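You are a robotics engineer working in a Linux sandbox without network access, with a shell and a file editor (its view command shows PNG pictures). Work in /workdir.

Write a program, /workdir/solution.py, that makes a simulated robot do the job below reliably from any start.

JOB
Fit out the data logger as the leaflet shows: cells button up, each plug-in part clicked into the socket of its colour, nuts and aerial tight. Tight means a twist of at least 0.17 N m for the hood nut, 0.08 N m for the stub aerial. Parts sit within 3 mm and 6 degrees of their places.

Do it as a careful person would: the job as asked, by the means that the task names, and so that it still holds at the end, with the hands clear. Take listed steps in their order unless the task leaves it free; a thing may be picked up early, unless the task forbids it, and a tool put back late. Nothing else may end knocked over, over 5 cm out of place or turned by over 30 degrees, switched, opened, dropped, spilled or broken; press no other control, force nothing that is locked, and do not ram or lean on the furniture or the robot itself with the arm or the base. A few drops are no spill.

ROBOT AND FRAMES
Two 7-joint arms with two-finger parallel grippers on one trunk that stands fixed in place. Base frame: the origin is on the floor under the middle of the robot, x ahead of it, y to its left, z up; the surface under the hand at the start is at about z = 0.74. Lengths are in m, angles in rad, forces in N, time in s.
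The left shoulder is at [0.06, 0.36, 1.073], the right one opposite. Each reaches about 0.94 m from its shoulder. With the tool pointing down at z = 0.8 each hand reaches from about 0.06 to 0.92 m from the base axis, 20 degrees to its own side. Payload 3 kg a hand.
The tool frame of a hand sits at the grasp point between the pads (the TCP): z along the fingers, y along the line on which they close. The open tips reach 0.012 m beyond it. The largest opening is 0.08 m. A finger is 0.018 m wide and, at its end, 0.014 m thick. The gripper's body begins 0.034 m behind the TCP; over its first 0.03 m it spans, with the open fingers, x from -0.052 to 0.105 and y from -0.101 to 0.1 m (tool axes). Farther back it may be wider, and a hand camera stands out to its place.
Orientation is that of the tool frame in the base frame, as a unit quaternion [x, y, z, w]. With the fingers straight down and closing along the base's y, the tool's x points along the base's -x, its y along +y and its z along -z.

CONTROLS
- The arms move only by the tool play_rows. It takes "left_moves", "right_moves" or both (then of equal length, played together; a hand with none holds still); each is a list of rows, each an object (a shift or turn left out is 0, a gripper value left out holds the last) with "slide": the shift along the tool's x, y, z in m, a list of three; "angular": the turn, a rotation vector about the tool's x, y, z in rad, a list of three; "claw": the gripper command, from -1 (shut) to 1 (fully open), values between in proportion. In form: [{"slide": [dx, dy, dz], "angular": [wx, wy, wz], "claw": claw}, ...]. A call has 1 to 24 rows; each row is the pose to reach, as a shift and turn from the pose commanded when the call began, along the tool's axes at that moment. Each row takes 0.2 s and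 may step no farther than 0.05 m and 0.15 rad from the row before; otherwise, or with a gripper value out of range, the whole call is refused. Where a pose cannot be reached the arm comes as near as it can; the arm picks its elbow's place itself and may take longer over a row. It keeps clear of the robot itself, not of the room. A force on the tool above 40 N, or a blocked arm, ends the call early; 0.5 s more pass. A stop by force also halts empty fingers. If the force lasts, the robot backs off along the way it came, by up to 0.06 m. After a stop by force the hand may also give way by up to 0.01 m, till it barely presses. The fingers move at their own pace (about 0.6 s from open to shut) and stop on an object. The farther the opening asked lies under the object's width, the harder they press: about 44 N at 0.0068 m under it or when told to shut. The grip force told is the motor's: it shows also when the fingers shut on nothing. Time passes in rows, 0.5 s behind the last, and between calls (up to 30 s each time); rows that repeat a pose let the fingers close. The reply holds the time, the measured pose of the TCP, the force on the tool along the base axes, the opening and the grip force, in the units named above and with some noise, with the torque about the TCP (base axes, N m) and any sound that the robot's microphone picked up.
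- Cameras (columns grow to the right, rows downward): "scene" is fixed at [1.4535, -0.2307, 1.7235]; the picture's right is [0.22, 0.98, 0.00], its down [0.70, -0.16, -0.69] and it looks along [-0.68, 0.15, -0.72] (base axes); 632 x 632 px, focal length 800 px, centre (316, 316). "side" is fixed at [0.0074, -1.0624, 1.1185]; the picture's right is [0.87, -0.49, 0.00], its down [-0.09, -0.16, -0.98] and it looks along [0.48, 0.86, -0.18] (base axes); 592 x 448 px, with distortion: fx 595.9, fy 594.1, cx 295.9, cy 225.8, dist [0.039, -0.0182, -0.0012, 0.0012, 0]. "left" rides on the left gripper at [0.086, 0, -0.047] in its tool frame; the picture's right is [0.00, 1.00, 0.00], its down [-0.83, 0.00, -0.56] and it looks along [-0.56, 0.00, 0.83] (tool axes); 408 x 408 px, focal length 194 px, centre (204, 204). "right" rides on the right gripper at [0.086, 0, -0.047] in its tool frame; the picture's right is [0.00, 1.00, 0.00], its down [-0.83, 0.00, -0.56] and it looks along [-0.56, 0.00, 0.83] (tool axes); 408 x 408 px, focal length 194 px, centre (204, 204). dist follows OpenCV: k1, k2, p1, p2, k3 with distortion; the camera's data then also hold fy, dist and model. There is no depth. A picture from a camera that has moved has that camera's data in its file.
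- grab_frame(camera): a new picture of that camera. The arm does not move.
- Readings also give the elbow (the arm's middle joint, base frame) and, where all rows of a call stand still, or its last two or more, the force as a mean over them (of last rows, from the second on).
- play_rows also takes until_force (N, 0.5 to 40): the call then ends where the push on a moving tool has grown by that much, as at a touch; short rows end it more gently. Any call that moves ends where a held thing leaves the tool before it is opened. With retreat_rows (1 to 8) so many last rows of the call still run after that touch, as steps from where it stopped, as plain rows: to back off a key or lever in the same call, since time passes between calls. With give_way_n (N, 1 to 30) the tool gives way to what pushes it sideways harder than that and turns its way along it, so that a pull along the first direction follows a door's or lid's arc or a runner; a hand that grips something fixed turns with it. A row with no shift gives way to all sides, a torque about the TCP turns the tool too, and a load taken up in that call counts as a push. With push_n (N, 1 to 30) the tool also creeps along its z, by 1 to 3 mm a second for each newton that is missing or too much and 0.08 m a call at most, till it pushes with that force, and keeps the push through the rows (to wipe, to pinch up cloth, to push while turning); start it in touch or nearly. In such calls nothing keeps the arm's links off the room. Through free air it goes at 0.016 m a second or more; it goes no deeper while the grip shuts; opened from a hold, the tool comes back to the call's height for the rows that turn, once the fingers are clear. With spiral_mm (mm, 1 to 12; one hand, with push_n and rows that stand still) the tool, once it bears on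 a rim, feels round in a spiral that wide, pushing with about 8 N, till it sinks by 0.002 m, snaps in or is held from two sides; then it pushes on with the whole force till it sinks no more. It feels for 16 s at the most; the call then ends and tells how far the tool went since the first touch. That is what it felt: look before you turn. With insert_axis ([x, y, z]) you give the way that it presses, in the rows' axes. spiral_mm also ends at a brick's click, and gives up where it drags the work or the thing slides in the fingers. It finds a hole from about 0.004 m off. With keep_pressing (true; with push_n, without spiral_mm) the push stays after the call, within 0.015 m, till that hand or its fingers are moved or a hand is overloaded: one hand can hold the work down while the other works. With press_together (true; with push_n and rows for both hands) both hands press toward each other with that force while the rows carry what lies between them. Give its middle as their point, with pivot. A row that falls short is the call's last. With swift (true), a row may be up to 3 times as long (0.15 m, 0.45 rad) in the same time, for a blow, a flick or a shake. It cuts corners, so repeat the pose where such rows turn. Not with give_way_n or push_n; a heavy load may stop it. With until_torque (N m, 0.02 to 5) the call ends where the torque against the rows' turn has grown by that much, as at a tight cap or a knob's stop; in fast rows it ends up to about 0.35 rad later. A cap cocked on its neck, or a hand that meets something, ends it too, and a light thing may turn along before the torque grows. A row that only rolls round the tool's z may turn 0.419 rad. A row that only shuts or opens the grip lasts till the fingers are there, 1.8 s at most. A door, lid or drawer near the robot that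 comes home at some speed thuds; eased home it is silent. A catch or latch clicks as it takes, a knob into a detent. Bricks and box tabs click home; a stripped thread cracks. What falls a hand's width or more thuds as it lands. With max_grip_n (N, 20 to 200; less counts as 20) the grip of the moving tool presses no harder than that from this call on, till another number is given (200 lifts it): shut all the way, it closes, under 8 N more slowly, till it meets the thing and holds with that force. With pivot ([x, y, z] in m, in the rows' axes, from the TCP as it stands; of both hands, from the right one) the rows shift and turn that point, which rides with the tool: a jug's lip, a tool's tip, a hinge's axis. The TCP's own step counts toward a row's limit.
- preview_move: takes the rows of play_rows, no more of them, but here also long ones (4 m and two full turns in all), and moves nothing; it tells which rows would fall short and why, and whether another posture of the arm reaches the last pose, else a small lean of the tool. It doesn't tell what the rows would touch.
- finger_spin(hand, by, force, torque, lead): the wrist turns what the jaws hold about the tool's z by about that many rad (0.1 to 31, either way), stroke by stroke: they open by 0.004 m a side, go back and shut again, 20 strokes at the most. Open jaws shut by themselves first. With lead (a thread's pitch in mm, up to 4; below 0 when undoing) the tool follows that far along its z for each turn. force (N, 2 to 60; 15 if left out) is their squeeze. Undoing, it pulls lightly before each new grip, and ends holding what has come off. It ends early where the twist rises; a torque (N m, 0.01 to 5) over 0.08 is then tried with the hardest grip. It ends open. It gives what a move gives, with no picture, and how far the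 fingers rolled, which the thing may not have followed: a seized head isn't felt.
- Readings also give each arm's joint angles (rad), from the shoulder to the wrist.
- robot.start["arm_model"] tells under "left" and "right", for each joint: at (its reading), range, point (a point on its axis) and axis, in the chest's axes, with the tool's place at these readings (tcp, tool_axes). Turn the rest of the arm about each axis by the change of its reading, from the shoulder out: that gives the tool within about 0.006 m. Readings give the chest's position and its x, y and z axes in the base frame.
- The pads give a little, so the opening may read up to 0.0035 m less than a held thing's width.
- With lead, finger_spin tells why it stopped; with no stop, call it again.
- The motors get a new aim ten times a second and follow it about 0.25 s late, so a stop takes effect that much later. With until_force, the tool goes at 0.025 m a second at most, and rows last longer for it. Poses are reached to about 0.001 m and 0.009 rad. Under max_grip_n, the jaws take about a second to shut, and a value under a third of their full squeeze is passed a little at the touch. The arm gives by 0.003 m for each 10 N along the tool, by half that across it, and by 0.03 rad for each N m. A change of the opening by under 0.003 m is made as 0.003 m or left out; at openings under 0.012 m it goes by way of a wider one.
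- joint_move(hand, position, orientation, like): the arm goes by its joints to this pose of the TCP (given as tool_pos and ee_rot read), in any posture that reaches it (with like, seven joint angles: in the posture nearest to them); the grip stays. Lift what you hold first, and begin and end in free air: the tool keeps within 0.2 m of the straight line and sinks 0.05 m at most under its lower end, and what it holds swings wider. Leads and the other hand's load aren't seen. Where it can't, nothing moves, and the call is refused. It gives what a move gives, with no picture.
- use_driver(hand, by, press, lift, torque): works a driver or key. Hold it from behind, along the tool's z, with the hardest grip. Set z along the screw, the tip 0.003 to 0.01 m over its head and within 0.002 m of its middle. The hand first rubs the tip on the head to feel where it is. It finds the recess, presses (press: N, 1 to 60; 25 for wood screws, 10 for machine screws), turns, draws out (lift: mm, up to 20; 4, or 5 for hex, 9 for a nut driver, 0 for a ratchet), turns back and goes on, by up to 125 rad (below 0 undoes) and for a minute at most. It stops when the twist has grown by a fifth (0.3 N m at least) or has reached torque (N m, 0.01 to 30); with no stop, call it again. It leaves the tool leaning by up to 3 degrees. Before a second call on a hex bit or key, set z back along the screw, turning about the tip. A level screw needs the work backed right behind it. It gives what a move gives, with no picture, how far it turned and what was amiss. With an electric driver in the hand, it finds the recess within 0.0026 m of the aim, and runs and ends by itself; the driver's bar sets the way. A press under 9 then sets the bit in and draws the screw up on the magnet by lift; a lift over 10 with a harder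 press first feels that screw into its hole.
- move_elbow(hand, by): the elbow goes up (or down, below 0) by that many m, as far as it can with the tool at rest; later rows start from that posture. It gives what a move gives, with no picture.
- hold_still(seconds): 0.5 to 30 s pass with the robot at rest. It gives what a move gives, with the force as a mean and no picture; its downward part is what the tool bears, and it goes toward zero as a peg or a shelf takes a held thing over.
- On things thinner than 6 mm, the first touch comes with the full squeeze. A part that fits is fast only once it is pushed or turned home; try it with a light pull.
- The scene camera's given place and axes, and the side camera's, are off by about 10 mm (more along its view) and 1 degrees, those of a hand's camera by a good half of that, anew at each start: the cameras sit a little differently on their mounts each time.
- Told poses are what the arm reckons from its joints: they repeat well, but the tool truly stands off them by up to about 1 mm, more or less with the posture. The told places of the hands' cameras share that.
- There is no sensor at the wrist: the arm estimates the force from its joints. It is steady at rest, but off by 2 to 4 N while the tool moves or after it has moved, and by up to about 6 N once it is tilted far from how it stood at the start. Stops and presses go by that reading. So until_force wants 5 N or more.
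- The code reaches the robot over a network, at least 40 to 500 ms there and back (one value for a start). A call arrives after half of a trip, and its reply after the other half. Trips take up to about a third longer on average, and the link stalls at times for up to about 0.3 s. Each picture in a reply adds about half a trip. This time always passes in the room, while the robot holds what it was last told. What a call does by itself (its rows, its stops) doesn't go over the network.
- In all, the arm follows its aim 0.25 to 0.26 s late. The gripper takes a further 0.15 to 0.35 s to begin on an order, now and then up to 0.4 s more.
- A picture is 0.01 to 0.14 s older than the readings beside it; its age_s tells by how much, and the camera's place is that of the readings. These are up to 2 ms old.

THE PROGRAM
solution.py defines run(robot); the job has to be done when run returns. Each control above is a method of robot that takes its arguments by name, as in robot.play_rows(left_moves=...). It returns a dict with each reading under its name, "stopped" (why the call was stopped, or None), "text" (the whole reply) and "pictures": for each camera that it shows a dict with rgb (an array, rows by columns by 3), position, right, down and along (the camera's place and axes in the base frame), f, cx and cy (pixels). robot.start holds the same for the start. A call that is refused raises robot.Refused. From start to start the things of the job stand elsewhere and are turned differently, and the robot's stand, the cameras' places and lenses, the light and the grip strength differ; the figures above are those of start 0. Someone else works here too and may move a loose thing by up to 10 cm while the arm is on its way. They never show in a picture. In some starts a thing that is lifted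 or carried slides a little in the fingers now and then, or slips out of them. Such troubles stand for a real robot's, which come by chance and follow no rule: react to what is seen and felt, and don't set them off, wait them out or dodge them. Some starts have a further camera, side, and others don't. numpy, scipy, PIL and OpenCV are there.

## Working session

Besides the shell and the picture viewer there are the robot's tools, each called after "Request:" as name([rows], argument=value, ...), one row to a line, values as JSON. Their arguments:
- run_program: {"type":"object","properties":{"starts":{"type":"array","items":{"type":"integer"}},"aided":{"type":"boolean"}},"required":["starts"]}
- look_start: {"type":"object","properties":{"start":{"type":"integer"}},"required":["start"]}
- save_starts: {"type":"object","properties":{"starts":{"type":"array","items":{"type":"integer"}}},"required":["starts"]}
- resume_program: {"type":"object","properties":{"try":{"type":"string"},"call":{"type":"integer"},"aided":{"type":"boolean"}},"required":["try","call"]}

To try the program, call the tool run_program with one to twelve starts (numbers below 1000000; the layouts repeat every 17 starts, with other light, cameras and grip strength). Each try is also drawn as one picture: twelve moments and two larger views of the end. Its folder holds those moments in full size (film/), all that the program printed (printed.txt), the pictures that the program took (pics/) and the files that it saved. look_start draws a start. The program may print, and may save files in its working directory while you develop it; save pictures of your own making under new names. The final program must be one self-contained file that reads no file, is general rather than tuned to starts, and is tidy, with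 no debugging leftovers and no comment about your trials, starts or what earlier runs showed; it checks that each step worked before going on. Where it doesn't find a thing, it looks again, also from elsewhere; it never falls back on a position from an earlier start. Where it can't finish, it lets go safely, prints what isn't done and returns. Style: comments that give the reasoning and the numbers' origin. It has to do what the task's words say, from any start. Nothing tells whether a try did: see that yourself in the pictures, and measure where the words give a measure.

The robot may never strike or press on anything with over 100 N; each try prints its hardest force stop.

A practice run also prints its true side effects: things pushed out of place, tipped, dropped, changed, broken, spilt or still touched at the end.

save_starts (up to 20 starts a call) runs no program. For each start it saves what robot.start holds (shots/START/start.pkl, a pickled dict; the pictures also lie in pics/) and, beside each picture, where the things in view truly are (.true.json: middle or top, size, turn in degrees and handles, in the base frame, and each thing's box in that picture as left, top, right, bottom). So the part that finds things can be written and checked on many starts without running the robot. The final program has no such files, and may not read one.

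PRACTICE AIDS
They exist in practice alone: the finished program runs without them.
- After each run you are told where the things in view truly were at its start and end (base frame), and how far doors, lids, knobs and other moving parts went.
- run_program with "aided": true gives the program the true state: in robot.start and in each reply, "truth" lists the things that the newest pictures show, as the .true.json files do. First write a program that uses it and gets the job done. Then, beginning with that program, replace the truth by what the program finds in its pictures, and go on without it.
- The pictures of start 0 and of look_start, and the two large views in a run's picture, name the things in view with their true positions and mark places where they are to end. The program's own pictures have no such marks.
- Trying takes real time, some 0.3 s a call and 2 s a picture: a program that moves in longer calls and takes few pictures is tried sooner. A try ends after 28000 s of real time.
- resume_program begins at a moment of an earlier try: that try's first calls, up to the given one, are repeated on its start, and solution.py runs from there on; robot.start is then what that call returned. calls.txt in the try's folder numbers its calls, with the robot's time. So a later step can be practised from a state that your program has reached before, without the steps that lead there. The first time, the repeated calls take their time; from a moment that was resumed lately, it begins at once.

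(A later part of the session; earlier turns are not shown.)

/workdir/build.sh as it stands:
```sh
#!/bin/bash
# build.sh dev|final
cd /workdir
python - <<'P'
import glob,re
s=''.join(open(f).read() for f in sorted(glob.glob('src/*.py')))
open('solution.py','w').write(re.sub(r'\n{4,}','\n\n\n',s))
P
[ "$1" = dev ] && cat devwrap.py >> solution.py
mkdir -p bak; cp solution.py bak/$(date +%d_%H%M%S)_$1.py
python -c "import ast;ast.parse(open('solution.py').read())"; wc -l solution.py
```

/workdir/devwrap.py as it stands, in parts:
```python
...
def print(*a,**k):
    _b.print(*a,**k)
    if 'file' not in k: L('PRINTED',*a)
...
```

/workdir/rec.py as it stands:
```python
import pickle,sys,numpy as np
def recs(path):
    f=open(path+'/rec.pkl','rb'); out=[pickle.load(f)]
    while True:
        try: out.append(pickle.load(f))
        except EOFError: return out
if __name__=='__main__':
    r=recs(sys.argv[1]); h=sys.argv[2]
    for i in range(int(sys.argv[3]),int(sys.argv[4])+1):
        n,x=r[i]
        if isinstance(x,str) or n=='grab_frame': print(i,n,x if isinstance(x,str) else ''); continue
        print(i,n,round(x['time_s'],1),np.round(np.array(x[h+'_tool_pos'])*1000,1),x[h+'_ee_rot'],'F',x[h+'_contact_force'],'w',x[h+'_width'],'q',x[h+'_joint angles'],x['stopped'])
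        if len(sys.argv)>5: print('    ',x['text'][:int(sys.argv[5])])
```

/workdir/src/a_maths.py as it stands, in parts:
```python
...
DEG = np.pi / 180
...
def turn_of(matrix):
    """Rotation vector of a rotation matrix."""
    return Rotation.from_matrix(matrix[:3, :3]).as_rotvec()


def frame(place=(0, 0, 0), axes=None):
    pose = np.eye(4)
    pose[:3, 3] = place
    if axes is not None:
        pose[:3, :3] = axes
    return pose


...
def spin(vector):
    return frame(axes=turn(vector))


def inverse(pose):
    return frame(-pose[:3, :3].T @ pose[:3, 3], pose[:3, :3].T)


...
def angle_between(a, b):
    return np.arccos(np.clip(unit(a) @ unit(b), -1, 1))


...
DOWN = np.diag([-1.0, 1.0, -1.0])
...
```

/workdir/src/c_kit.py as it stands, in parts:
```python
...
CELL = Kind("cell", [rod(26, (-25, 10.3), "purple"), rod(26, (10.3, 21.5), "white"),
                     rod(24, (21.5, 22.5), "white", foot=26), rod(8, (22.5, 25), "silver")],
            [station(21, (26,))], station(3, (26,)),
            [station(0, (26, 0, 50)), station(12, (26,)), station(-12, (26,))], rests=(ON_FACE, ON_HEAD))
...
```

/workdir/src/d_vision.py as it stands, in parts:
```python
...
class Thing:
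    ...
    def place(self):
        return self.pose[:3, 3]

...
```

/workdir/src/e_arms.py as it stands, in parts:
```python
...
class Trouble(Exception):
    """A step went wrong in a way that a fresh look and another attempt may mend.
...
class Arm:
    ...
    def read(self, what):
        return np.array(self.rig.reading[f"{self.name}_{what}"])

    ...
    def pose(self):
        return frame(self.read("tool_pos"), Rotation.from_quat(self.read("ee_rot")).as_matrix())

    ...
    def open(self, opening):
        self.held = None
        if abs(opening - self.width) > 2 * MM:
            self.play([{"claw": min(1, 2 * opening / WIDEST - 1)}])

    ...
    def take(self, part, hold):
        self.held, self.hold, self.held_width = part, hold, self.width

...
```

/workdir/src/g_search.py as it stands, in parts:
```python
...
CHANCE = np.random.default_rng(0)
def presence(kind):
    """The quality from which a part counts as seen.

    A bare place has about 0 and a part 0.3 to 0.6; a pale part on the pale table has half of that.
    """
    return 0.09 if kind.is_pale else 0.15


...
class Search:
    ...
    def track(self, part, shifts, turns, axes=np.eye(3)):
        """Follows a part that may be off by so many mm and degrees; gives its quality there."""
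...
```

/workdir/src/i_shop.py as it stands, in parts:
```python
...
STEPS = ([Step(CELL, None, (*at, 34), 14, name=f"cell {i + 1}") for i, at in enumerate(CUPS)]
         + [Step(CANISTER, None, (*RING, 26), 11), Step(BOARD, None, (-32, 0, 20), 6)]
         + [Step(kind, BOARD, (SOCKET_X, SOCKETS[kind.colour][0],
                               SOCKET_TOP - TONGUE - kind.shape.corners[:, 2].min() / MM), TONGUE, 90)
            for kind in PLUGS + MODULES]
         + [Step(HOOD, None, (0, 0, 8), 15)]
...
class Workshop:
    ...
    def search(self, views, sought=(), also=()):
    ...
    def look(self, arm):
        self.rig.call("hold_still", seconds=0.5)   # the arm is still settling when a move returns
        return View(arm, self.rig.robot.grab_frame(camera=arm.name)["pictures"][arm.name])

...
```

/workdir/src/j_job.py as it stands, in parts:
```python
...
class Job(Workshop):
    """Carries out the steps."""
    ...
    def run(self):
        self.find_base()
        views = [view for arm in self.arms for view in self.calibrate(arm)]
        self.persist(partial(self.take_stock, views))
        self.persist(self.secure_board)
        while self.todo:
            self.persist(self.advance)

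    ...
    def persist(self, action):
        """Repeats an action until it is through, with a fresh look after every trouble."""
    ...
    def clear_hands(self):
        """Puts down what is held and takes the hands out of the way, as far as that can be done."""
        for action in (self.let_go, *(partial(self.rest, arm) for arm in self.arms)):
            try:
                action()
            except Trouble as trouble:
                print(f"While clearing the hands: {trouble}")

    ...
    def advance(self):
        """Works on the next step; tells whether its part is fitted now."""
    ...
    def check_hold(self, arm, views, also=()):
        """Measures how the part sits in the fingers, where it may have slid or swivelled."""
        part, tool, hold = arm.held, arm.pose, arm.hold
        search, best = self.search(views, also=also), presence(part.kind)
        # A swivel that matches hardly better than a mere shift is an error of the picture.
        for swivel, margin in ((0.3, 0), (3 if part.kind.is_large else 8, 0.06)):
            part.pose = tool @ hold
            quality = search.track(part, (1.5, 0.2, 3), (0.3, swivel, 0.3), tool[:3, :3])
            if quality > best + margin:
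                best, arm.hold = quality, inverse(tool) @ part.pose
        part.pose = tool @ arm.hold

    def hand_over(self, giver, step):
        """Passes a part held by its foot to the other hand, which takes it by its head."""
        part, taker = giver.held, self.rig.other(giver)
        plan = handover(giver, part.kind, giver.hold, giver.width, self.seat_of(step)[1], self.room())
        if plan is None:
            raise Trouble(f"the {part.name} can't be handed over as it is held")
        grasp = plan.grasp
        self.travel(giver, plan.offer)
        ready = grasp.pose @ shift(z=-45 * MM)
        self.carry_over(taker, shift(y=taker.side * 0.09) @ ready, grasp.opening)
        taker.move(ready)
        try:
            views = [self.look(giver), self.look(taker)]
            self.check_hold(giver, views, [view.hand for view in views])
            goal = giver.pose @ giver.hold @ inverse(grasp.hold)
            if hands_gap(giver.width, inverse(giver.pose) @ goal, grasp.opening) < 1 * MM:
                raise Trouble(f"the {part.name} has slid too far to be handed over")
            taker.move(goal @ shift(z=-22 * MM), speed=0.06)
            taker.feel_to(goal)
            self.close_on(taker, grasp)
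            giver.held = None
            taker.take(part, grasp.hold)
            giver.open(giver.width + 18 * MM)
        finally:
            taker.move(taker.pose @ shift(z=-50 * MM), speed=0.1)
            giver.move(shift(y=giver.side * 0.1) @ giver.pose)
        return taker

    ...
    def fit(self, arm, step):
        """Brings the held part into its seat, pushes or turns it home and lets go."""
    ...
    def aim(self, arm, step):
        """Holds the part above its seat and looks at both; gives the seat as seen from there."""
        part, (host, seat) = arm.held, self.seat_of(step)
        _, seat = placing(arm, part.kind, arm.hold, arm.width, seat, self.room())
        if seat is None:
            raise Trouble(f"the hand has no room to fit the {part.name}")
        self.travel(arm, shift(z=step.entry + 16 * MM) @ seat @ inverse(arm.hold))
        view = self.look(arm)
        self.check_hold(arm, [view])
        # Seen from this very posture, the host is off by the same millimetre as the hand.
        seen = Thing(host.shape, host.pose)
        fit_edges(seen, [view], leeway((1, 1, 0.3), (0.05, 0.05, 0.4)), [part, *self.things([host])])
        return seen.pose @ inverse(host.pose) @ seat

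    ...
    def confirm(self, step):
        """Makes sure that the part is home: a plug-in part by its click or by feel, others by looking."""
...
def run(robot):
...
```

```bash
cd /workdir; cat > t45.py <<'P'
# replays a dev run and tries far swivels at every check of the hold
import os; os.environ['OMP_NUM_THREADS']=os.environ['OPENBLAS_NUM_THREADS']='1'
from lib import *
import copy
d=sys.argv[1]; r=recs(d)
class End(Exception): pass
class Rb:
    start=r[0]; i=0; truth=None
    class Refused(Exception): pass
    def __getattr__(s,n):
        def g(**k):
            Rb.i+=1
            if Rb.i>=len(r): raise End()
            m,x=r[Rb.i]
            if m!=n: print('DIVERGED',Rb.i,n,m); raise End()
            if isinstance(x,str): raise Rb.Refused(x)
            if n=='grab_frame':
                (h,p),=x['pictures'].items(); x={**x,'pictures':{h:{**p,'rgb':cv2.imdecode(p['rgb'],1)}}}; Rb.truth=x.get('truth')
            return x
        return g
old=Job.check_hold
def ch(self,arm,views,also=()):
    part,tool,hold=arm.held,arm.pose,arm.hold
    light=[copy.copy(a.light) for a in self.arms]
    old(self,arm,views,also)
    st=CHANCE.bit_generator.state; keep=part.pose,part.quality; after=[a.light for a in self.arms]
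    if not part.kind.is_large:
        s=self.search(views,also=also); out=[]
        for ang,sw in ((0,.3),(0,8),(-25,8),(25,8),(-45,8),(45,8),(-65,8),(65,8)):
            part.pose=tool@spin(ang*DEG*Y)@hold
            q=s.track(part,(1.5,.2,3),(.3,sw,.3),tool[:3,:3])
            a=turn_of(inverse(tool)@part.pose@inverse(hold))[1]/DEG
            out.append(f'{q:5.2f}@{a:3.0f}')
        print(d[-8:],Rb.i,f'{part.name:18}',len(views),' '.join(out),flush=True)
    CHANCE.bit_generator.state=st; part.pose,part.quality=keep
    for a,l in zip(self.arms,after): a.light=l
Job.check_hold=ch
try: Job(Rb()).run()
except End: pass
print('end',Rb.i,len(r))
P
(for s in 112 125 127 129; do python t45.py runs/028_start$s; done > v/h1.txt 2>&1 &
for s in 108 126 128 130; do python t45.py runs/028_start$s; done > v/h2.txt 2>&1 &
sleep 420; cat v/h1.txt v/h2.txt)
```

```text
start112 104 cell               2  0.31@  0  0.32@  1  0.32@  1  0.32@  1  0.04@-47 -0.00@ 37  0.05@-58 -0.05@ 61
start112 115 cell               1 -0.02@  0 -0.02@ -1  0.41@-45 -0.06@  2  0.41@-45 -0.27@ 32  0.42@-61 -0.41@ 70
cell 1: the cell is not in its place
start112 173 cell               1  0.26@ -0  0.21@ -6  0.31@-16  0.28@ 33  0.29@-22  0.20@ 49  0.22@-69  0.18@ 75
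start112 204 cell               2  0.05@  0  0.04@  1  0.04@-19  0.04@  1  0.04@-38  0.03@  4 -0.04@-50 -0.18@ 65
start112 217 cell               1  0.54@  0  0.54@  0  0.43@ -9  0.45@  6  0.42@-51  0.07@ 57  0.32@-60 -0.04@ 57
start112 249 cell               1  0.52@ -0  0.52@ -0  0.50@ -2  0.51@ -0  0.41@-12  0.01@ 48  0.29@-53 -0.13@ 63
start112 277 cell               1  0.54@ -0  0.54@ -0  0.43@ -9  0.49@  2  0.37@-48  0.04@ 33  0.25@-74 -0.15@ 61
start112 311 cell               1  0.56@ -0  0.55@ -1  0.57@ -1  0.44@ -3  0.36@-21  0.09@ 41  0.12@-49 -0.01@ 75
start112 339 cell               1  0.48@ -0  0.48@ -0  0.46@ -3  0.27@ 14  0.30@-50  0.11@ 13  0.22@-58 -0.19@ 58
start112 373 cell               1  0.57@ -0  0.58@ -1  0.58@ -1  0.41@ -4  0.35@-20 -0.02@ 39  0.12@-50  0.11@ 84
start112 401 cell               1  0.48@ -0  0.48@ -0  0.40@ -8  0.25@ 15  0.32@-50 -0.11@ 59  0.22@-58 -0.09@ 55
start112 433 desiccant canister 1  0.65@ -0  0.65@ -1  0.62@ -5  0.50@ 30  0.60@ -8  0.48@ 37  0.21@-68  0.44@ 44
start112 507 blue plug          1  0.55@  0  0.50@  3  0.29@-21  0.49@  4  0.20@-38  0.53@ 57  0.19@-39  0.53@ 56
start112 539 blue plug          2  0.35@  0  0.41@  4  0.39@  3  0.40@  6  0.08@-28  0.21@ 30 -0.27@-68 -0.00@ 60
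start112 550 blue plug          1  0.32@ -0  0.35@ -2  0.30@-28  0.23@ 13  0.32@-56  0.19@ 38  0.41@-72  0.15@ 68
start112 580 white plug         1  0.41@  0  0.41@  1  0.45@ -4  0.32@ 23  0.41@-44  0.23@ 50  0.49@-78  0.22@ 50
start112 612 yellow plug        2  0.50@ -0  0.49@ -1  0.46@ -2  0.45@  9  0.14@-29  0.02@ 45 -0.13@-59  0.03@ 53
start112 625 yellow plug        1  0.41@ -0  0.42@ -1  0.37@ -2  0.23@ 29  0.41@-56  0.28@ 43  0.45@-72  0.29@ 86
start112 660 red plug           2  0.55@ -0  0.56@  1  0.51@ -1  0.55@  4  0.24@-27  0.32@ 33 -0.13@-58  0.07@ 60
start112 673 red plug           1  0.44@ -0  0.45@ -2  0.38@-30  0.34@ 13  0.43@-35  0.27@ 44  0.43@-81  0.19@ 49
start112 712 radio module       2  0.43@  0  0.44@ -2  0.27@-36  0.21@ 32  0.28@-55  0.13@ 60  0.27@-67  0.09@ 63
start112 723 radio module       1  0.06@ -0  0.07@  5  0.03@ -3  0.07@  5 -0.02@-57  0.01@ 43 -0.06@-76  0.05@ 63
start112 754 memory module      1  0.62@  0  0.62@  1  0.62@  0  0.62@  1  0.53@-14  0.41@ 61  0.42@-60  0.42@ 63
start112 786 memory module      2  0.49@  0  0.47@  1  0.22@-27  0.43@ 10  0.09@-57  0.10@ 33  0.17@-72  0.02@ 59
start112 799 memory module      1  0.49@ -0  0.49@  8  0.50@ -4  0.50@ 11  0.41@-37  0.41@ 47  0.46@-76  0.42@ 59
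start112 835 fuse               2  0.54@  0  0.54@  3  0.53@ -1  0.54@  6  0.21@-50  0.31@ 36 -0.25@-66  0.22@ 51
start112 848 fuse               1  0.46@ -0  0.46@ -2  0.51@ -4  0.34@ 13  0.45@-30  0.28@ 38  0.52@-82  0.07@ 60
start112 917 nut                1  0.59@  0  0.59@  0  0.50@-21  0.59@  0  0.49@-36  0.43@ 50  0.43@-66  0.35@ 54
start112 945 nut                1  0.58@ -0  0.58@ -0  0.55@-35  0.58@  0  0.54@-42  0.38@ 54  0.41@-72  0.31@ 76
start112 982 nut                1  0.59@  0  0.59@  0  0.51@-19  0.59@  1  0.51@-39  0.36@ 58  0.45@-73  0.34@ 56
start112 1025 aerial             2  0.49@  0  0.49@ -0  0.44@ -4  0.48@  0  0.19@-22  0.44@  4  0.00@-54 -0.07@ 63
start112 1036 aerial             1  0.46@  0  0.54@ -6  0.54@ -4  0.34@ 26  0.33@-34  0.34@ 42  0.41@-62  0.32@ 71
end 1045 1048
start125 100 cell               1  0.57@ -0  0.57@ -0  0.57@ -0  0.43@ -3  0.42@-49  0.04@ 30  0.30@-61 -0.04@ 58
start125 129 cell               1  0.57@ -0  0.57@ -0  0.48@ -7  0.27@ 13  0.43@-49  0.07@ 53  0.34@-63  0.00@ 55
start125 160 cell               1  0.53@ -0  0.53@ -0  0.53@ -0  0.29@  4  0.21@-27 -0.07@ 47  0.11@-62 -0.01@ 82
start125 188 cell               1  0.50@ -0  0.50@ -0  0.46@ -6  0.39@  5  0.28@-50  0.01@ 41  0.18@-66 -0.10@ 58
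start125 223 cell               1  0.50@ -0  0.51@ -1  0.50@ -1  0.42@ -3  0.32@-19  0.05@ 39  0.09@-55  0.01@ 83
start125 251 cell               1  0.51@ -0  0.52@ -0  0.48@ -5  0.37@  6  0.31@-46  0.00@ 53  0.24@-67 -0.08@ 67
start125 283 desiccant canister 1  0.64@ -0  0.64@ -1  0.64@ -1  0.40@ 24  0.53@-16  0.42@ 31  0.46@-61  0.37@ 72
start125 352 blue plug          1  0.47@  0  0.50@ -0  0.45@ -3  0.41@ 25  0.41@-41  0.32@ 39  0.40@-41  0.26@ 36
start125 384 blue plug          2  0.37@  0  0.40@  3  0.38@  3  0.39@  4  0.05@-40  0.24@ 34 -0.29@-56 -0.02@ 65
start125 395 blue plug          1  0.38@  0  0.36@  1  0.30@-34  0.31@ 30  0.27@-67  0.28@ 39  0.29@-80  0.13@ 67
start125 428 white plug         1  0.28@ -0  0.29@ -1  0.26@ -2  0.31@ 21  0.12@-45  0.32@ 39  0.10@-45  0.13@ 71
start125 460 white plug         2  0.42@  0  0.42@ -0  0.42@ -1  0.29@ 18  0.09@-45  0.11@ 49  0.02@-63  0.09@ 65
start125 473 white plug         1  0.45@  0  0.45@  2  0.40@-15  0.33@ 20  0.44@-63  0.31@ 41  0.39@-79  0.25@ 67
start125 508 yellow plug        2  0.47@  0  0.48@  3  0.48@  2  0.48@  3  0.08@-42  0.29@ 19 -0.28@-76  0.06@ 62
start125 521 yellow plug        1  0.44@  0  0.44@  1  0.46@ -3  0.36@ 27  0.44@-62  0.32@ 40  0.42@-84  0.26@ 47
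start125 551 red plug           1  0.54@  0  0.55@  2  0.39@ -3  0.54@  4  0.32@-23  0.50@ 62  0.11@-59  0.49@ 60
start125 583 red plug           2  0.52@  0  0.53@  3  0.51@ -4  0.53@  3  0.12@-47  0.29@ 37 -0.30@-58  0.03@ 61
start125 596 red plug           1  0.53@  0  0.53@ -0  0.53@ -3  0.29@ 19  0.41@-43  0.30@ 41  0.45@-85  0.18@ 54
start125 632 radio module       2  0.48@  0  0.48@  0  0.33@-27  0.43@  3  0.16@-54  0.10@ 53  0.14@-55  0.07@ 67
start125 643 radio module       1  0.48@ -0  0.49@ -1  0.46@-18  0.43@ 15  0.44@-37  0.40@ 62  0.46@-89  0.41@ 62
start125 676 memory module      2  0.44@  0  0.42@  2  0.26@-30  0.36@ 26  0.15@-59  0.14@ 55 -0.00@-60  0.12@ 54
start125 689 memory module      1  0.50@  0  0.49@ -1  0.49@-12  0.49@ 12  0.42@-37  0.44@ 53  0.46@-83  0.44@ 58
start125 725 fuse               2  0.52@ -0  0.53@ -3  0.44@ -2  0.35@ 17  0.04@-70  0.15@ 50 -0.06@-71  0.08@ 46
start125 738 fuse               1  0.51@  0  0.51@ -2  0.51@ -4  0.33@ 39  0.47@-41  0.30@ 39  0.43@-83  0.14@ 59
start125 807 nut                1  0.57@  0  0.57@  0  0.48@-32  0.57@  0  0.49@-40  0.36@ 51  0.45@-61  0.37@ 51
start125 845 nut                1  0.56@  0  0.56@  0  0.48@-33  0.56@  1  0.49@-38  0.38@ 49  0.46@-72  0.34@ 62
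start125 888 aerial             2  0.47@  0  0.47@  1  0.42@ -5  0.46@  1  0.20@-19  0.31@ 11  0.00@-66 -0.17@ 52
start125 899 aerial             1  0.46@  0  0.50@ -7  0.49@ -5  0.36@ 19  0.32@-29  0.33@ 49  0.38@-76  0.33@ 64
end 908 911
start108 118 cell               1  0.56@ -0  0.56@ -0  0.52@ -4  0.53@  0  0.38@-53 -0.04@ 51  0.19@-76 -0.06@ 61
start108 151 cell               1  0.56@ -0  0.57@ -1  0.57@ -1  0.39@  5  0.34@-55  0.03@ 49  0.21@-76 -0.01@ 60
cell 3: the cell has left the fingers
start108 241 cell               1  0.16@ -0  0.17@ -0  0.08@-25  0.18@ 22  0.18@-46  0.12@ 42  0.13@-66  0.22@ 64
start108 273 cell               2  0.02@  0  0.04@  1  0.07@-13  0.02@  1  0.02@-38 -0.17@ 28 -0.04@-43 -0.19@ 64
start108 286 cell               1  0.54@ -0  0.54@ -0  0.49@ -4  0.39@  5  0.29@-53  0.05@ 42  0.21@-69 -0.10@ 62
cell 4: the cell has left the fingers
start108 385 cell               2  0.04@  0  0.05@ -2  0.09@-16  0.05@ -2  0.00@-38 -0.18@ 26 -0.03@-44 -0.19@ 64
start108 398 cell               1  0.58@ -0  0.58@ -1  0.52@ -5  0.41@  5  0.37@-54 -0.03@ 55  0.27@-67 -0.08@ 54
start108 429 desiccant canister 1  0.65@ -0  0.65@ -1  0.62@ -3  0.59@  5  0.55@-11  0.46@ 34  0.44@-66  0.31@ 68
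start108 500 blue plug          1  0.47@ -0  0.42@ -2  0.43@ -4  0.38@ 20  0.39@-46  0.36@ 21  0.44@-46  0.23@ 34
start108 532 blue plug          2  0.39@  0  0.36@  5  0.32@ -2  0.39@  8 -0.03@-49  0.36@ 15 -0.32@-67 -0.05@ 61
start108 543 blue plug          1  0.38@  0  0.38@ -1  0.38@ -2  0.30@ 27  0.45@-63  0.20@ 42  0.48@-75  0.21@ 73
start108 575 white plug         1  0.25@ -0  0.22@  2  0.23@ -3  0.24@ 13  0.10@-50  0.24@ 36  0.10@-51  0.11@ 52
start108 607 white plug         2  0.34@  0  0.41@ -2  0.32@  1  0.37@ 11  0.19@-47  0.21@ 45  0.18@-54  0.11@ 62
start108 620 white plug         1  0.45@  0  0.44@ -2  0.43@ -4  0.42@  1  0.43@-38  0.33@ 37  0.49@-74  0.25@ 53
start108 655 yellow plug        2  0.45@ -0  0.46@  5  0.46@ -1  0.48@  7  0.04@-44  0.41@ 14 -0.34@-53 -0.03@ 61
start108 668 yellow plug        1  0.42@ -0  0.43@ -4  0.40@-14  0.47@ 36  0.46@-44  0.47@ 37  0.40@-83  0.35@ 51
start108 698 red plug           1  0.50@  0  0.52@  3  0.35@-22  0.52@  4  0.19@-38  0.53@ 55  0.18@-38  0.53@ 55
start108 730 red plug           2  0.55@  0  0.55@  2  0.52@ -2  0.51@  8  0.11@-36  0.24@ 33  0.15@-80 -0.08@ 64
start108 743 red plug           1  0.45@ -0  0.49@ -4  0.49@ -4  0.40@ 13  0.50@-37  0.37@ 38  0.54@-72  0.26@ 52
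start108 779 radio module       2  0.49@ -0  0.47@  2  0.23@-28  0.34@  8  0.16@-40  0.07@ 55  0.19@-63  0.07@ 73
start108 790 radio module       1  0.54@  0  0.52@ -1  0.50@-17  0.47@  9  0.42@-29  0.37@ 50  0.48@-88  0.38@ 69
start108 824 memory module      2  0.39@  0  0.43@  9  0.22@-27  0.43@  9  0.17@-56  0.36@ 34 -0.05@-67 -0.02@ 54
start108 837 memory module      1  0.55@  0  0.56@ -1  0.52@-16  0.46@ 19  0.51@-23  0.40@ 49  0.55@-85  0.39@ 53
start108 872 fuse               2  0.55@ -0  0.54@ -3  0.37@  2  0.44@ 24  0.03@-46 -0.01@ 37 -0.10@-75  0.01@ 47
start108 885 fuse               1  0.51@  0  0.50@ -3  0.54@ -4  0.44@ 10  0.49@-59  0.40@ 37  0.48@-85  0.30@ 37
start108 953 nut                1  0.57@  0  0.57@  0  0.41@-35  0.53@  1  0.45@-44  0.34@ 47  0.45@-66  0.25@ 60
start108 990 nut                1  0.58@ -0  0.59@ -0  0.48@-35  0.57@  0  0.47@-38  0.36@ 46  0.46@-66  0.31@ 76
start108 1033 aerial             2  0.48@ -0  0.48@ -0  0.48@ -0  0.48@  0  0.02@-41  0.46@ -1  0.01@-65 -0.05@ 64
start108 1044 aerial             1  0.49@  0  0.49@ -0  0.49@  0  0.33@ 25  0.26@-43  0.33@ 45  0.44@-83  0.28@ 55
end 1054 1057
start126 82 cell               1  0.55@  0  0.55@  0  0.50@ -5  0.39@  6  0.38@-54 -0.06@ 54  0.21@-65 -0.13@ 58
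start126 113 cell               1  0.54@  0  0.54@  0  0.51@ -6  0.38@  6  0.24@-40  0.14@ 18  0.22@-74 -0.05@ 58
start126 144 cell               1  0.54@ -0  0.54@ -0  0.52@ -6  0.36@  5  0.34@-55  0.06@ 49  0.26@-69  0.03@ 60
start126 182 cell               2  0.14@  0  0.14@ -1  0.13@ -2  0.14@  4  0.18@-30 -0.10@ 29 -0.04@-52 -0.10@ 61
start126 193 cell               1  0.53@ -0  0.53@ -0  0.48@ -5  0.36@ 10  0.29@-54 -0.06@ 58  0.15@-69 -0.10@ 60
start126 230 desiccant canister 2  0.51@  0  0.51@  2  0.51@  2  0.51@  2  0.16@-18  0.48@  5 -0.02@-52  0.07@ 68
start126 241 desiccant canister 1  0.53@ -0  0.53@ -1  0.55@ -1  0.46@  5  0.28@-26  0.28@ 47  0.12@-66  0.30@ 50
start126 313 blue plug          1  0.65@  0  0.63@  2  0.48@-22  0.63@  3  0.56@-44  0.59@ 52  0.59@-75  0.59@ 52
start126 345 blue plug          2  0.36@  0  0.37@  0  0.36@  0  0.30@  9  0.12@-25  0.31@ 14 -0.30@-64 -0.11@ 59
start126 356 blue plug          1  0.30@ -0  0.35@ -3  0.35@ -4  0.31@ 33  0.44@-58  0.27@ 38  0.46@-79  0.07@ 56
start126 388 white plug         1  0.46@  0  0.46@  2  0.44@ -5  0.47@  2  0.46@-44  0.46@ 55  0.44@-75  0.46@ 55
start126 420 white plug         2  0.44@  0  0.43@  3  0.44@  3  0.22@ 28  0.19@-49  0.17@ 40  0.18@-58  0.04@ 59
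start126 432 white plug         1  0.45@  0  0.45@  0  0.43@-18  0.38@ 12  0.35@-29  0.32@ 38  0.47@-75  0.27@ 38
start126 470 yellow plug        2  0.44@  0  0.47@  3  0.47@  2  0.48@  3  0.16@-26  0.19@ 32  0.01@-48 -0.01@ 62
start126 482 yellow plug        1  0.43@ -0  0.44@ -2  0.41@-29  0.40@ 38  0.42@-62  0.39@ 38  0.50@-78  0.23@ 59
start126 512 red plug           1  0.61@  0  0.62@  1  0.48@-45  0.63@  2  0.46@-44  0.57@ 53  0.48@-73  0.57@ 53
start126 544 red plug           2  0.50@  0  0.54@  3  0.54@  2  0.54@  3  0.22@-26  0.21@ 32 -0.32@-58 -0.13@ 62
start126 556 red plug           1  0.47@ -0  0.48@ -1  0.41@-19  0.41@ 15  0.56@-61  0.40@ 39  0.51@-86  0.22@ 52
start126 587 radio module       1  0.34@  0  0.32@ -1  0.32@ -2  0.33@  3  0.16@-46  0.26@ 59  0.21@-59  0.24@ 55
start126 620 radio module       2  0.48@  0  0.47@  1  0.27@-24  0.23@ 39  0.36@-58  0.11@ 44  0.31@-64 -0.07@ 64
start126 631 radio module       1  0.30@ -0  0.34@  1  0.24@ -9  0.28@  6  0.27@-32  0.21@ 42  0.19@-80  0.26@ 73
start126 665 memory module      2  0.45@ -0  0.46@  2  0.19@-20  0.39@  9  0.10@-51  0.18@ 45 -0.05@-75 -0.07@ 57
start126 678 memory module      1  0.52@ -0  0.53@ -1  0.53@ -3  0.50@  6  0.43@-28  0.37@ 50  0.48@-85  0.38@ 59
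start126 711 fuse               1  0.61@  0  0.60@  2  0.55@-24  0.61@  2  0.59@-29  0.57@ 53  0.58@-86  0.57@ 53
start126 743 fuse               2  0.52@ -0  0.52@ -1  0.51@ -1  0.53@  3  0.19@-30  0.24@ 43  0.14@-53  0.02@ 49
start126 756 fuse               1  0.49@  0  0.49@ -1  0.54@ -3  0.42@ 37  0.52@-55  0.39@ 38  0.50@-74  0.26@ 52
nut 1: the nut has left the fingers
start126 853 nut                1  0.55@  0  0.55@  0  0.48@-36  0.55@  1  0.45@-45  0.37@ 55  0.41@-73  0.34@ 54
start126 889 nut                1  0.58@  0  0.60@ -5  0.58@-27  0.58@ 22  0.60@-51  0.56@ 40  0.58@-69  0.55@ 60
start126 922 nut                2  0.55@ -0  0.55@ -0  0.53@ -4  0.54@ 13  0.49@-18  0.44@ 34  0.23@-72  0.18@ 75
start126 933 nut                1  0.56@ -0  0.56@ -0  0.55@ -1  0.55@  0  0.52@-46  0.38@ 51  0.46@-72  0.37@ 52
start126 976 aerial             2  0.45@  0  0.49@  5  0.45@  0  0.49@  5  0.12@-56  0.43@ 16  0.15@-60  0.15@ 64
start126 987 aerial             1  0.49@  0  0.50@  1  0.53@ -0  0.36@ 29  0.31@-35  0.34@ 48  0.29@-81  0.28@ 55
end 996 999
start128 90 cell               1  0.36@ -0  0.36@ -0  0.36@ -3  0.10@  9  0.16@-54 -0.16@ 58  0.07@-71 -0.20@ 62
start128 119 cell               1  0.52@ -0  0.52@ -0  0.47@ -6  0.41@  4  0.31@-47 -0.05@ 56  0.23@-65 -0.06@ 61
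start128 150 cell               1  0.50@ -0  0.50@ -0  0.46@ -9  0.32@  6  0.33@-29 -0.06@ 59  0.22@-66 -0.12@ 62
start128 181 cell               1  0.50@ -0  0.50@ -1  0.45@ -7  0.50@ -0  0.31@-30  0.17@ 11  0.21@-70 -0.09@ 63
desiccant canister: the desiccant canister seems to have moved
start128 242 desiccant canister 2  0.55@  0  0.54@  1  0.54@  1  0.54@  1  0.16@-28  0.20@ 31  0.07@-67  0.01@ 79
start128 255 desiccant canister 1  0.61@ -0  0.61@ -1  0.62@ -2  0.46@ 25  0.52@-11  0.43@ 37  0.32@-63  0.18@ 52
start128 332 blue plug          2  0.41@ -0  0.42@ -1  0.16@-12  0.28@  9  0.03@-34 -0.05@ 47 -0.27@-70 -0.03@ 53
start128 343 blue plug          1  0.43@ -0  0.40@  4  0.33@-17  0.37@ 13  0.55@-58  0.28@ 40  0.45@-88  0.22@ 61
start128 376 white plug         2  0.42@  0  0.41@  1  0.42@  0  0.27@ 16  0.12@-57  0.10@ 54  0.10@-50  0.02@ 69
start128 389 white plug         1  0.49@  0  0.49@  1  0.43@-12  0.40@ 21  0.55@-67  0.34@ 41  0.43@-81  0.29@ 64
start128 421 yellow plug        1  0.44@  0  0.48@  3  0.30@-19  0.47@  3  0.17@-43  0.46@ 58  0.17@-37  0.47@ 57
start128 453 yellow plug        2  0.44@  0  0.45@  2  0.43@  0  0.35@ 12  0.11@-36  0.31@ 17 -0.26@-67 -0.10@ 69
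start128 466 yellow plug        1  0.53@  0  0.55@ -3  0.55@ -4  0.35@ 24  0.50@-43  0.35@ 22  0.51@-90  0.27@ 55
```

```bash
cd /workdir; pkill -f t45.py; python - <<'P'
s=open('src/j_job.py').read()
old=s[s.index("        search, best = self.search(views, also=also), presence(part.kind)\n"):s.index("    def hand_over(")]
new='''        search, best = self.search(views, also=also), presence(part.kind)
        # A swivel that matches hardly better than a mere shift is an error of the picture.
        guesses = [(0, 0.3, 0), (0, 3, 0.06)] if part.kind.is_large else [
            (0, 0.3, 0), (0, 8, 0.06), (-35, 8, 0.15), (35, 8, 0.15)]
        for angle, swivel, margin in guesses:
            # Seen from one side, a wide swivel may match by chance; it is tried only if nothing else has.
            if angle == 0 or arm.hold is hold:
                part.pose = tool @ spin(angle * DEG * Y) @ hold
                quality = search.track(part, (1.5, 0.2, 3), (0.3, swivel, 0.3), tool[:3, :3])
                if quality > best + margin:
                    best, arm.hold = quality, inverse(tool) @ part.pose
        part.pose = tool @ arm.hold

'''
s=s.replace(old,new)
old='''        view = self.look(arm)
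        self.check_hold(arm, [view])
'''
new='''        view, hold = self.look(arm), arm.hold
        self.check_hold(arm, [view])
        if angle_between(hold[:3, 2], arm.hold[:3, 2]) > 20 * DEG:   # the hand has no room to lean so far
            raise Trouble(f"the {part.name} has swivelled in the fingers")
'''
assert old in s
s=s.replace(old,new)
open('src/j_job.py','w').write(s)
P
python chk.py; ls runs/028_start112/*.pkl | head -5; ls hook.py resume.pkl 2>&1; grep -c . v/h1.txt v/h2.txt; cat v/h1.txt v/h2.txt | awk '{ if ($0 ~ /@/) { n=split($0,a," "); s=$0; sub(/^.* [12] +/,"",s); } } 1' | grep -E " [12] +-?0\.(0|1[0-4])" 
```

```text
undefined set()
attrs? set()
once []
long 0
runs/028_start112/rec.pkl
runs/028_start112/state0077.pkl
runs/028_start112/state0151.pkl
runs/028_start112/state0177.pkl
runs/028_start112/state0225.pkl
ls: cannot access 'hook.py': No such file or directory
ls: cannot access 'resume.pkl': No such file or directory
v/h1.txt:90
v/h2.txt:95
start112 104 cell               2  0.31@  0  0.32@  1  0.32@  1  0.32@  1  0.04@-47 -0.00@ 37  0.05@-58 -0.05@ 61
start112 115 cell               1 -0.02@  0 -0.02@ -1  0.41@-45 -0.06@  2  0.41@-45 -0.27@ 32  0.42@-61 -0.41@ 70
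start112 204 cell               2  0.05@  0  0.04@  1  0.04@-19  0.04@  1  0.04@-38  0.03@  4 -0.04@-50 -0.18@ 65
start112 723 radio module       1  0.06@ -0  0.07@  5  0.03@ -3  0.07@  5 -0.02@-57  0.01@ 43 -0.06@-76  0.05@ 63
start127 473 radio module       1  0.26@  0  0.26@  1  0.26@ -0  0.23@  2 -0.08@-31  0.18@ 58 -0.16@-54  0.23@ 59
start127 630 fuse               2  0.52@  0  0.52@  1  0.52@  1  0.51@  2  0.14@-45  0.30@ 25  0.05@-51 -0.01@ 62
start108 273 cell               2  0.02@  0  0.04@  1  0.07@-13  0.02@  1  0.02@-38 -0.17@ 28 -0.04@-43 -0.19@ 64
start108 385 cell               2  0.04@  0  0.05@ -2  0.09@-16  0.05@ -2  0.00@-38 -0.18@ 26 -0.03@-44 -0.19@ 64
start126 182 cell               2  0.14@  0  0.14@ -1  0.13@ -2  0.14@  4  0.18@-30 -0.10@ 29 -0.04@-52 -0.10@ 61
start128 500 red plug           2  0.51@  0  0.52@  0  0.51@  0  0.52@  1  0.13@-40  0.04@ 61 -0.29@-68 -0.04@ 62
```

```bash
cd /workdir; python - <<'P'
s=open('src/j_job.py').read()
old=s[s.index("        guesses = [(0, 0.3, 0), (0, 3, 0.06)]"):s.index("                part.pose = tool @ spin(angle")]
new='''        guesses = (0, 0.3, 0), (0, 3 if part.kind.is_large else 8, 0.06), (-35, 8, 0.15), (35, 8, 0.15)
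        for angle, swivel, margin in guesses:
            # Seen from one side, a wide swivel may match by chance, so it is the last resort.
            if angle == 0 or arm.hold is hold and not part.kind.is_large:
'''
s=s.replace(old,new)
open('src/j_job.py','w').write(s)
P
python chk.py; ./build.sh dev; cp runs/028_start112/state0077.pkl resume.pkl
cat > hook.py <<'P'
left=j.arms[0]
cell=min((p for p in j.loose if p.kind is CELL), key=lambda p: np.linalg.norm(p.place[:2]-(0.8438,-0.3122)))
j.loose.remove(cell)
left.take(cell, inverse(frame(CELL.holds['fit'][0][0], DOWN)))
first=[True]
def act():
    if first:
        first.pop(); j.fit(left,STEPS[0]); j.confirm(STEPS[0]); return True
    return j.advance()
j.persist(act)
j.clear_hands()
P
```

```text
undefined set()
attrs? set()
once []
long 0
2458 solution.py
```

Request:
resume_program(try="028_start112", call=113, aided=true)

```text
start 112: the program ran to its end; ended at 329 s after 74 calls; force stops 0; side effects: none; picture: runs/029_start112/film.png
truly, at the start (base frame, m): lithium cell middle [0.801, -0.049, 0.775], turned -1.0 degrees; lithium cell middle [0.736, -0.069, 0.775], turned -79.0 degrees; lithium cell middle [0.874, -0.165, 0.765], turned -134.0 degrees; lithium cell middle [0.844, -0.312, 0.753], turned -8.0 degrees; desiccant canister middle [0.773, -0.245, 0.768], turned 86.0 degrees; circuit board middle [0.807, 0.09, 0.768], turned -90.0 degrees; logger hood middle [0.685, 0.322, 0.797], turned 175.0 degrees; terminal plug middle [0.518, -0.279, 0.746], turned 45.0 degrees; terminal plug middle [0.54, -0.165, 0.756], turned -91.0 degrees; terminal plug middle [0.64, -0.12, 0.763], turned -90.0 degrees; terminal plug middle [0.615, -0.117, 0.756], turned -81.0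 degrees; blade fuse middle [0.558, -0.088, 0.756], turned 0.0 degrees; memory module middle [0.611, -0.281, 0.746], turned -72.0 degrees; radio module middle [0.681, -0.119, 0.756], turned -35.0 degrees; hood nut middle [0.714, -0.265, 0.76], turned 167.0 degrees; hood nut middle [0.732, -0.181, 0.76], turned 30.0 degrees
truly, at the end (base frame, m): lithium cell middle [0.801, -0.049, 0.775], turned -1.0 degrees; lithium cell middle [0.697, 0.171, 0.784], turned -148.0 degrees; lithium cell middle [0.874, -0.165, 0.765], turned -134.0 degrees; lithium cell middle [0.462, 0.059, 0.753], turned -90.0 degrees; desiccant canister middle [0.773, -0.245, 0.768], turned 86.0 degrees; circuit board middle [0.807, 0.09, 0.768], turned -90.0 degrees; logger hood middle [0.685, 0.322, 0.797], turned 175.0 degrees; terminal plug middle [0.518, -0.279, 0.746], turned 45.0 degrees; terminal plug middle [0.54, -0.165, 0.756], turned -91.0 degrees; terminal plug middle [0.64, -0.12, 0.763], turned -90.0 degrees; terminal plug middle [0.615, -0.117, 0.756], turned -81.0 degrees; blade fuse middle [0.558, -0.088, 0.756], turned 0.0 degrees; memory module middle [0.611, -0.281, 0.746], turned -72.0 degrees; radio module middle [0.681, -0.119, 0.756], turned -35.0 degrees; hood nut middle [0.714, -0.265, 0.76], turned 167.0 degrees; hood nut middle [0.732, -0.181, 0.76], turned 30.0 degrees
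cell 1: the cell has swivelled in the fingers
```

```bash
cd /workdir; cut -c1-220 runs/029_start112/log.txt; rm hook.py resume.pkl
```

```text
[ 208.7 c80 p1]    track cell moved [-1.2  0.1  0.5  0.   0.1  0. ] q -0.12  ERR [-9.2 10.  -0.5] tilt 0/42
[ 208.7 c80 p1]    track cell moved [ -0.   -0.    2.1  -0.  -14.5  -0. ] q -0.01  ERR [-10.1  10.7  -2.1] tilt 15/42
[ 208.7 c80 p1]    track cell moved [ -1.4   0.1   2.    0.  -10.2   0. ] q 0.44  ERR [-0.6  1.2  1.9] tilt 45/42
[ 208.7 c80 p1] TROUBLE in fit : the cell has swivelled in the fingers
[ 208.7 c80 p1] PRINTED cell 1: the cell has swivelled in the fingers
[ 215.5 c85 p2]    track cell moved [-0.2  0.   0.1  0.  -0.   0. ] q 0.27  ERR [-0.4  0.7  2.3] tilt 46/42
[ 215.5 c85 p2]    track cell moved [-0.3  0.   0.2  0.  -0.2  0.1] q 0.26  ERR [-0.2  0.7  2.1] tilt 46/42
[ 219.9 c87 p2]    call play_rows {'until_force': 8} -> stopped in row 11 (left hand): the force on the tool changed by as much as was asked; the commanded pose now lies on the row's line, as far along as the tool got []
[ 222.2 c89 p2]   parked cell [470.4  59.9 768.4] q 0.26 ERR [ -0.6  -0.1 -26.6] tilt 45/42
[ 222.2 c89 p2] STEP cell 1 cpu 2
[ 244.8 c100 p5]   inspect 3 cell [735.7 -68.7 774.8] q 0.53 ERR [-0.3  0.3 -0.2] tilt 0/0 moved 1.1
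[ 244.8 c100 p5]   pick cell right move cost 4.0/0.0 yaw 33 lean 0 w 26/35 at [735.7 -68.7 789.8]
[ 252.9 c104 p6]    track cell moved [-0.6 -0.2  0.7  0.  -0.   0.4] q 0.58  ERR [-0.9  0.2  0.4] tilt 0/0
[ 268.5 c113 p7]    track cell moved [-1.1  0.  -0.2  0.2 -0.4 -0. ] q 0.48  ERR [-0.2 -0.9 -0.6] tilt 0/0
[ 268.5 c113 p7]    track cell moved [-1.1  0.  -0.3  0.2 -0.7 -0. ] q 0.49  ERR [-0.2 -0.8 -0.5] tilt 1/0
[ 275.5 c117 p7]   parked cell [470.2 -29.8 764.8] q 0.49 ERR [ -0.8   0.2 -31.2] tilt 0/0
[ 275.5 c117 p7] STEP cell 1 cpu 13
[ 290.2 c127 p10]   inspect 3 cell [470.1 -29.  764.8] q 0.47 ERR [ 0.1  0.  -0.2] tilt 0/0 moved 0.8
[ 290.2 c127 p10]   pick cell left fit cost 0.0/0.0 yaw -70 lean 0 w 26/35 at [470.1 -29.  785.8]
[ 299.7 c132 p11]    track cell moved [ 0.7 -0.7  0.2 -0.  -0.  -0.3] q 0.55  ERR [ 0.7 -0.7 -0. ] tilt 0/0
[ 310.9 c141 p12]    track cell moved [ 0.2  0.1 -1.8 -0.1 -0.2 -0. ] q 0.54  ERR [-0.   0.4  0.4] tilt 0/1
[ 310.9 c141 p12]    track cell moved [ 0.2  0.1 -1.9 -0.1 -0.5 -0. ] q 0.54  ERR [-0.   0.4  0.5] tilt 1/1
[ 320.1 c145 p12]   push: before [ 0.1 -0.2  0.5] after [ 0.7  0.1 -0.1] 
[ 320.1 c145 p12]   inserted True [ 0.8 -0.  -0.1]
[ 323.6 c149 p13]    track cell moved [-0.3  0.7  1.2  0.2  0.1  0.1] q 0.55  ERR [-0.4  0.5  1.7] tilt 0/0
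[ 323.6 c149 p13]   FITTED cell 1
[ 328.6 c151 p13] END cpu 20
```

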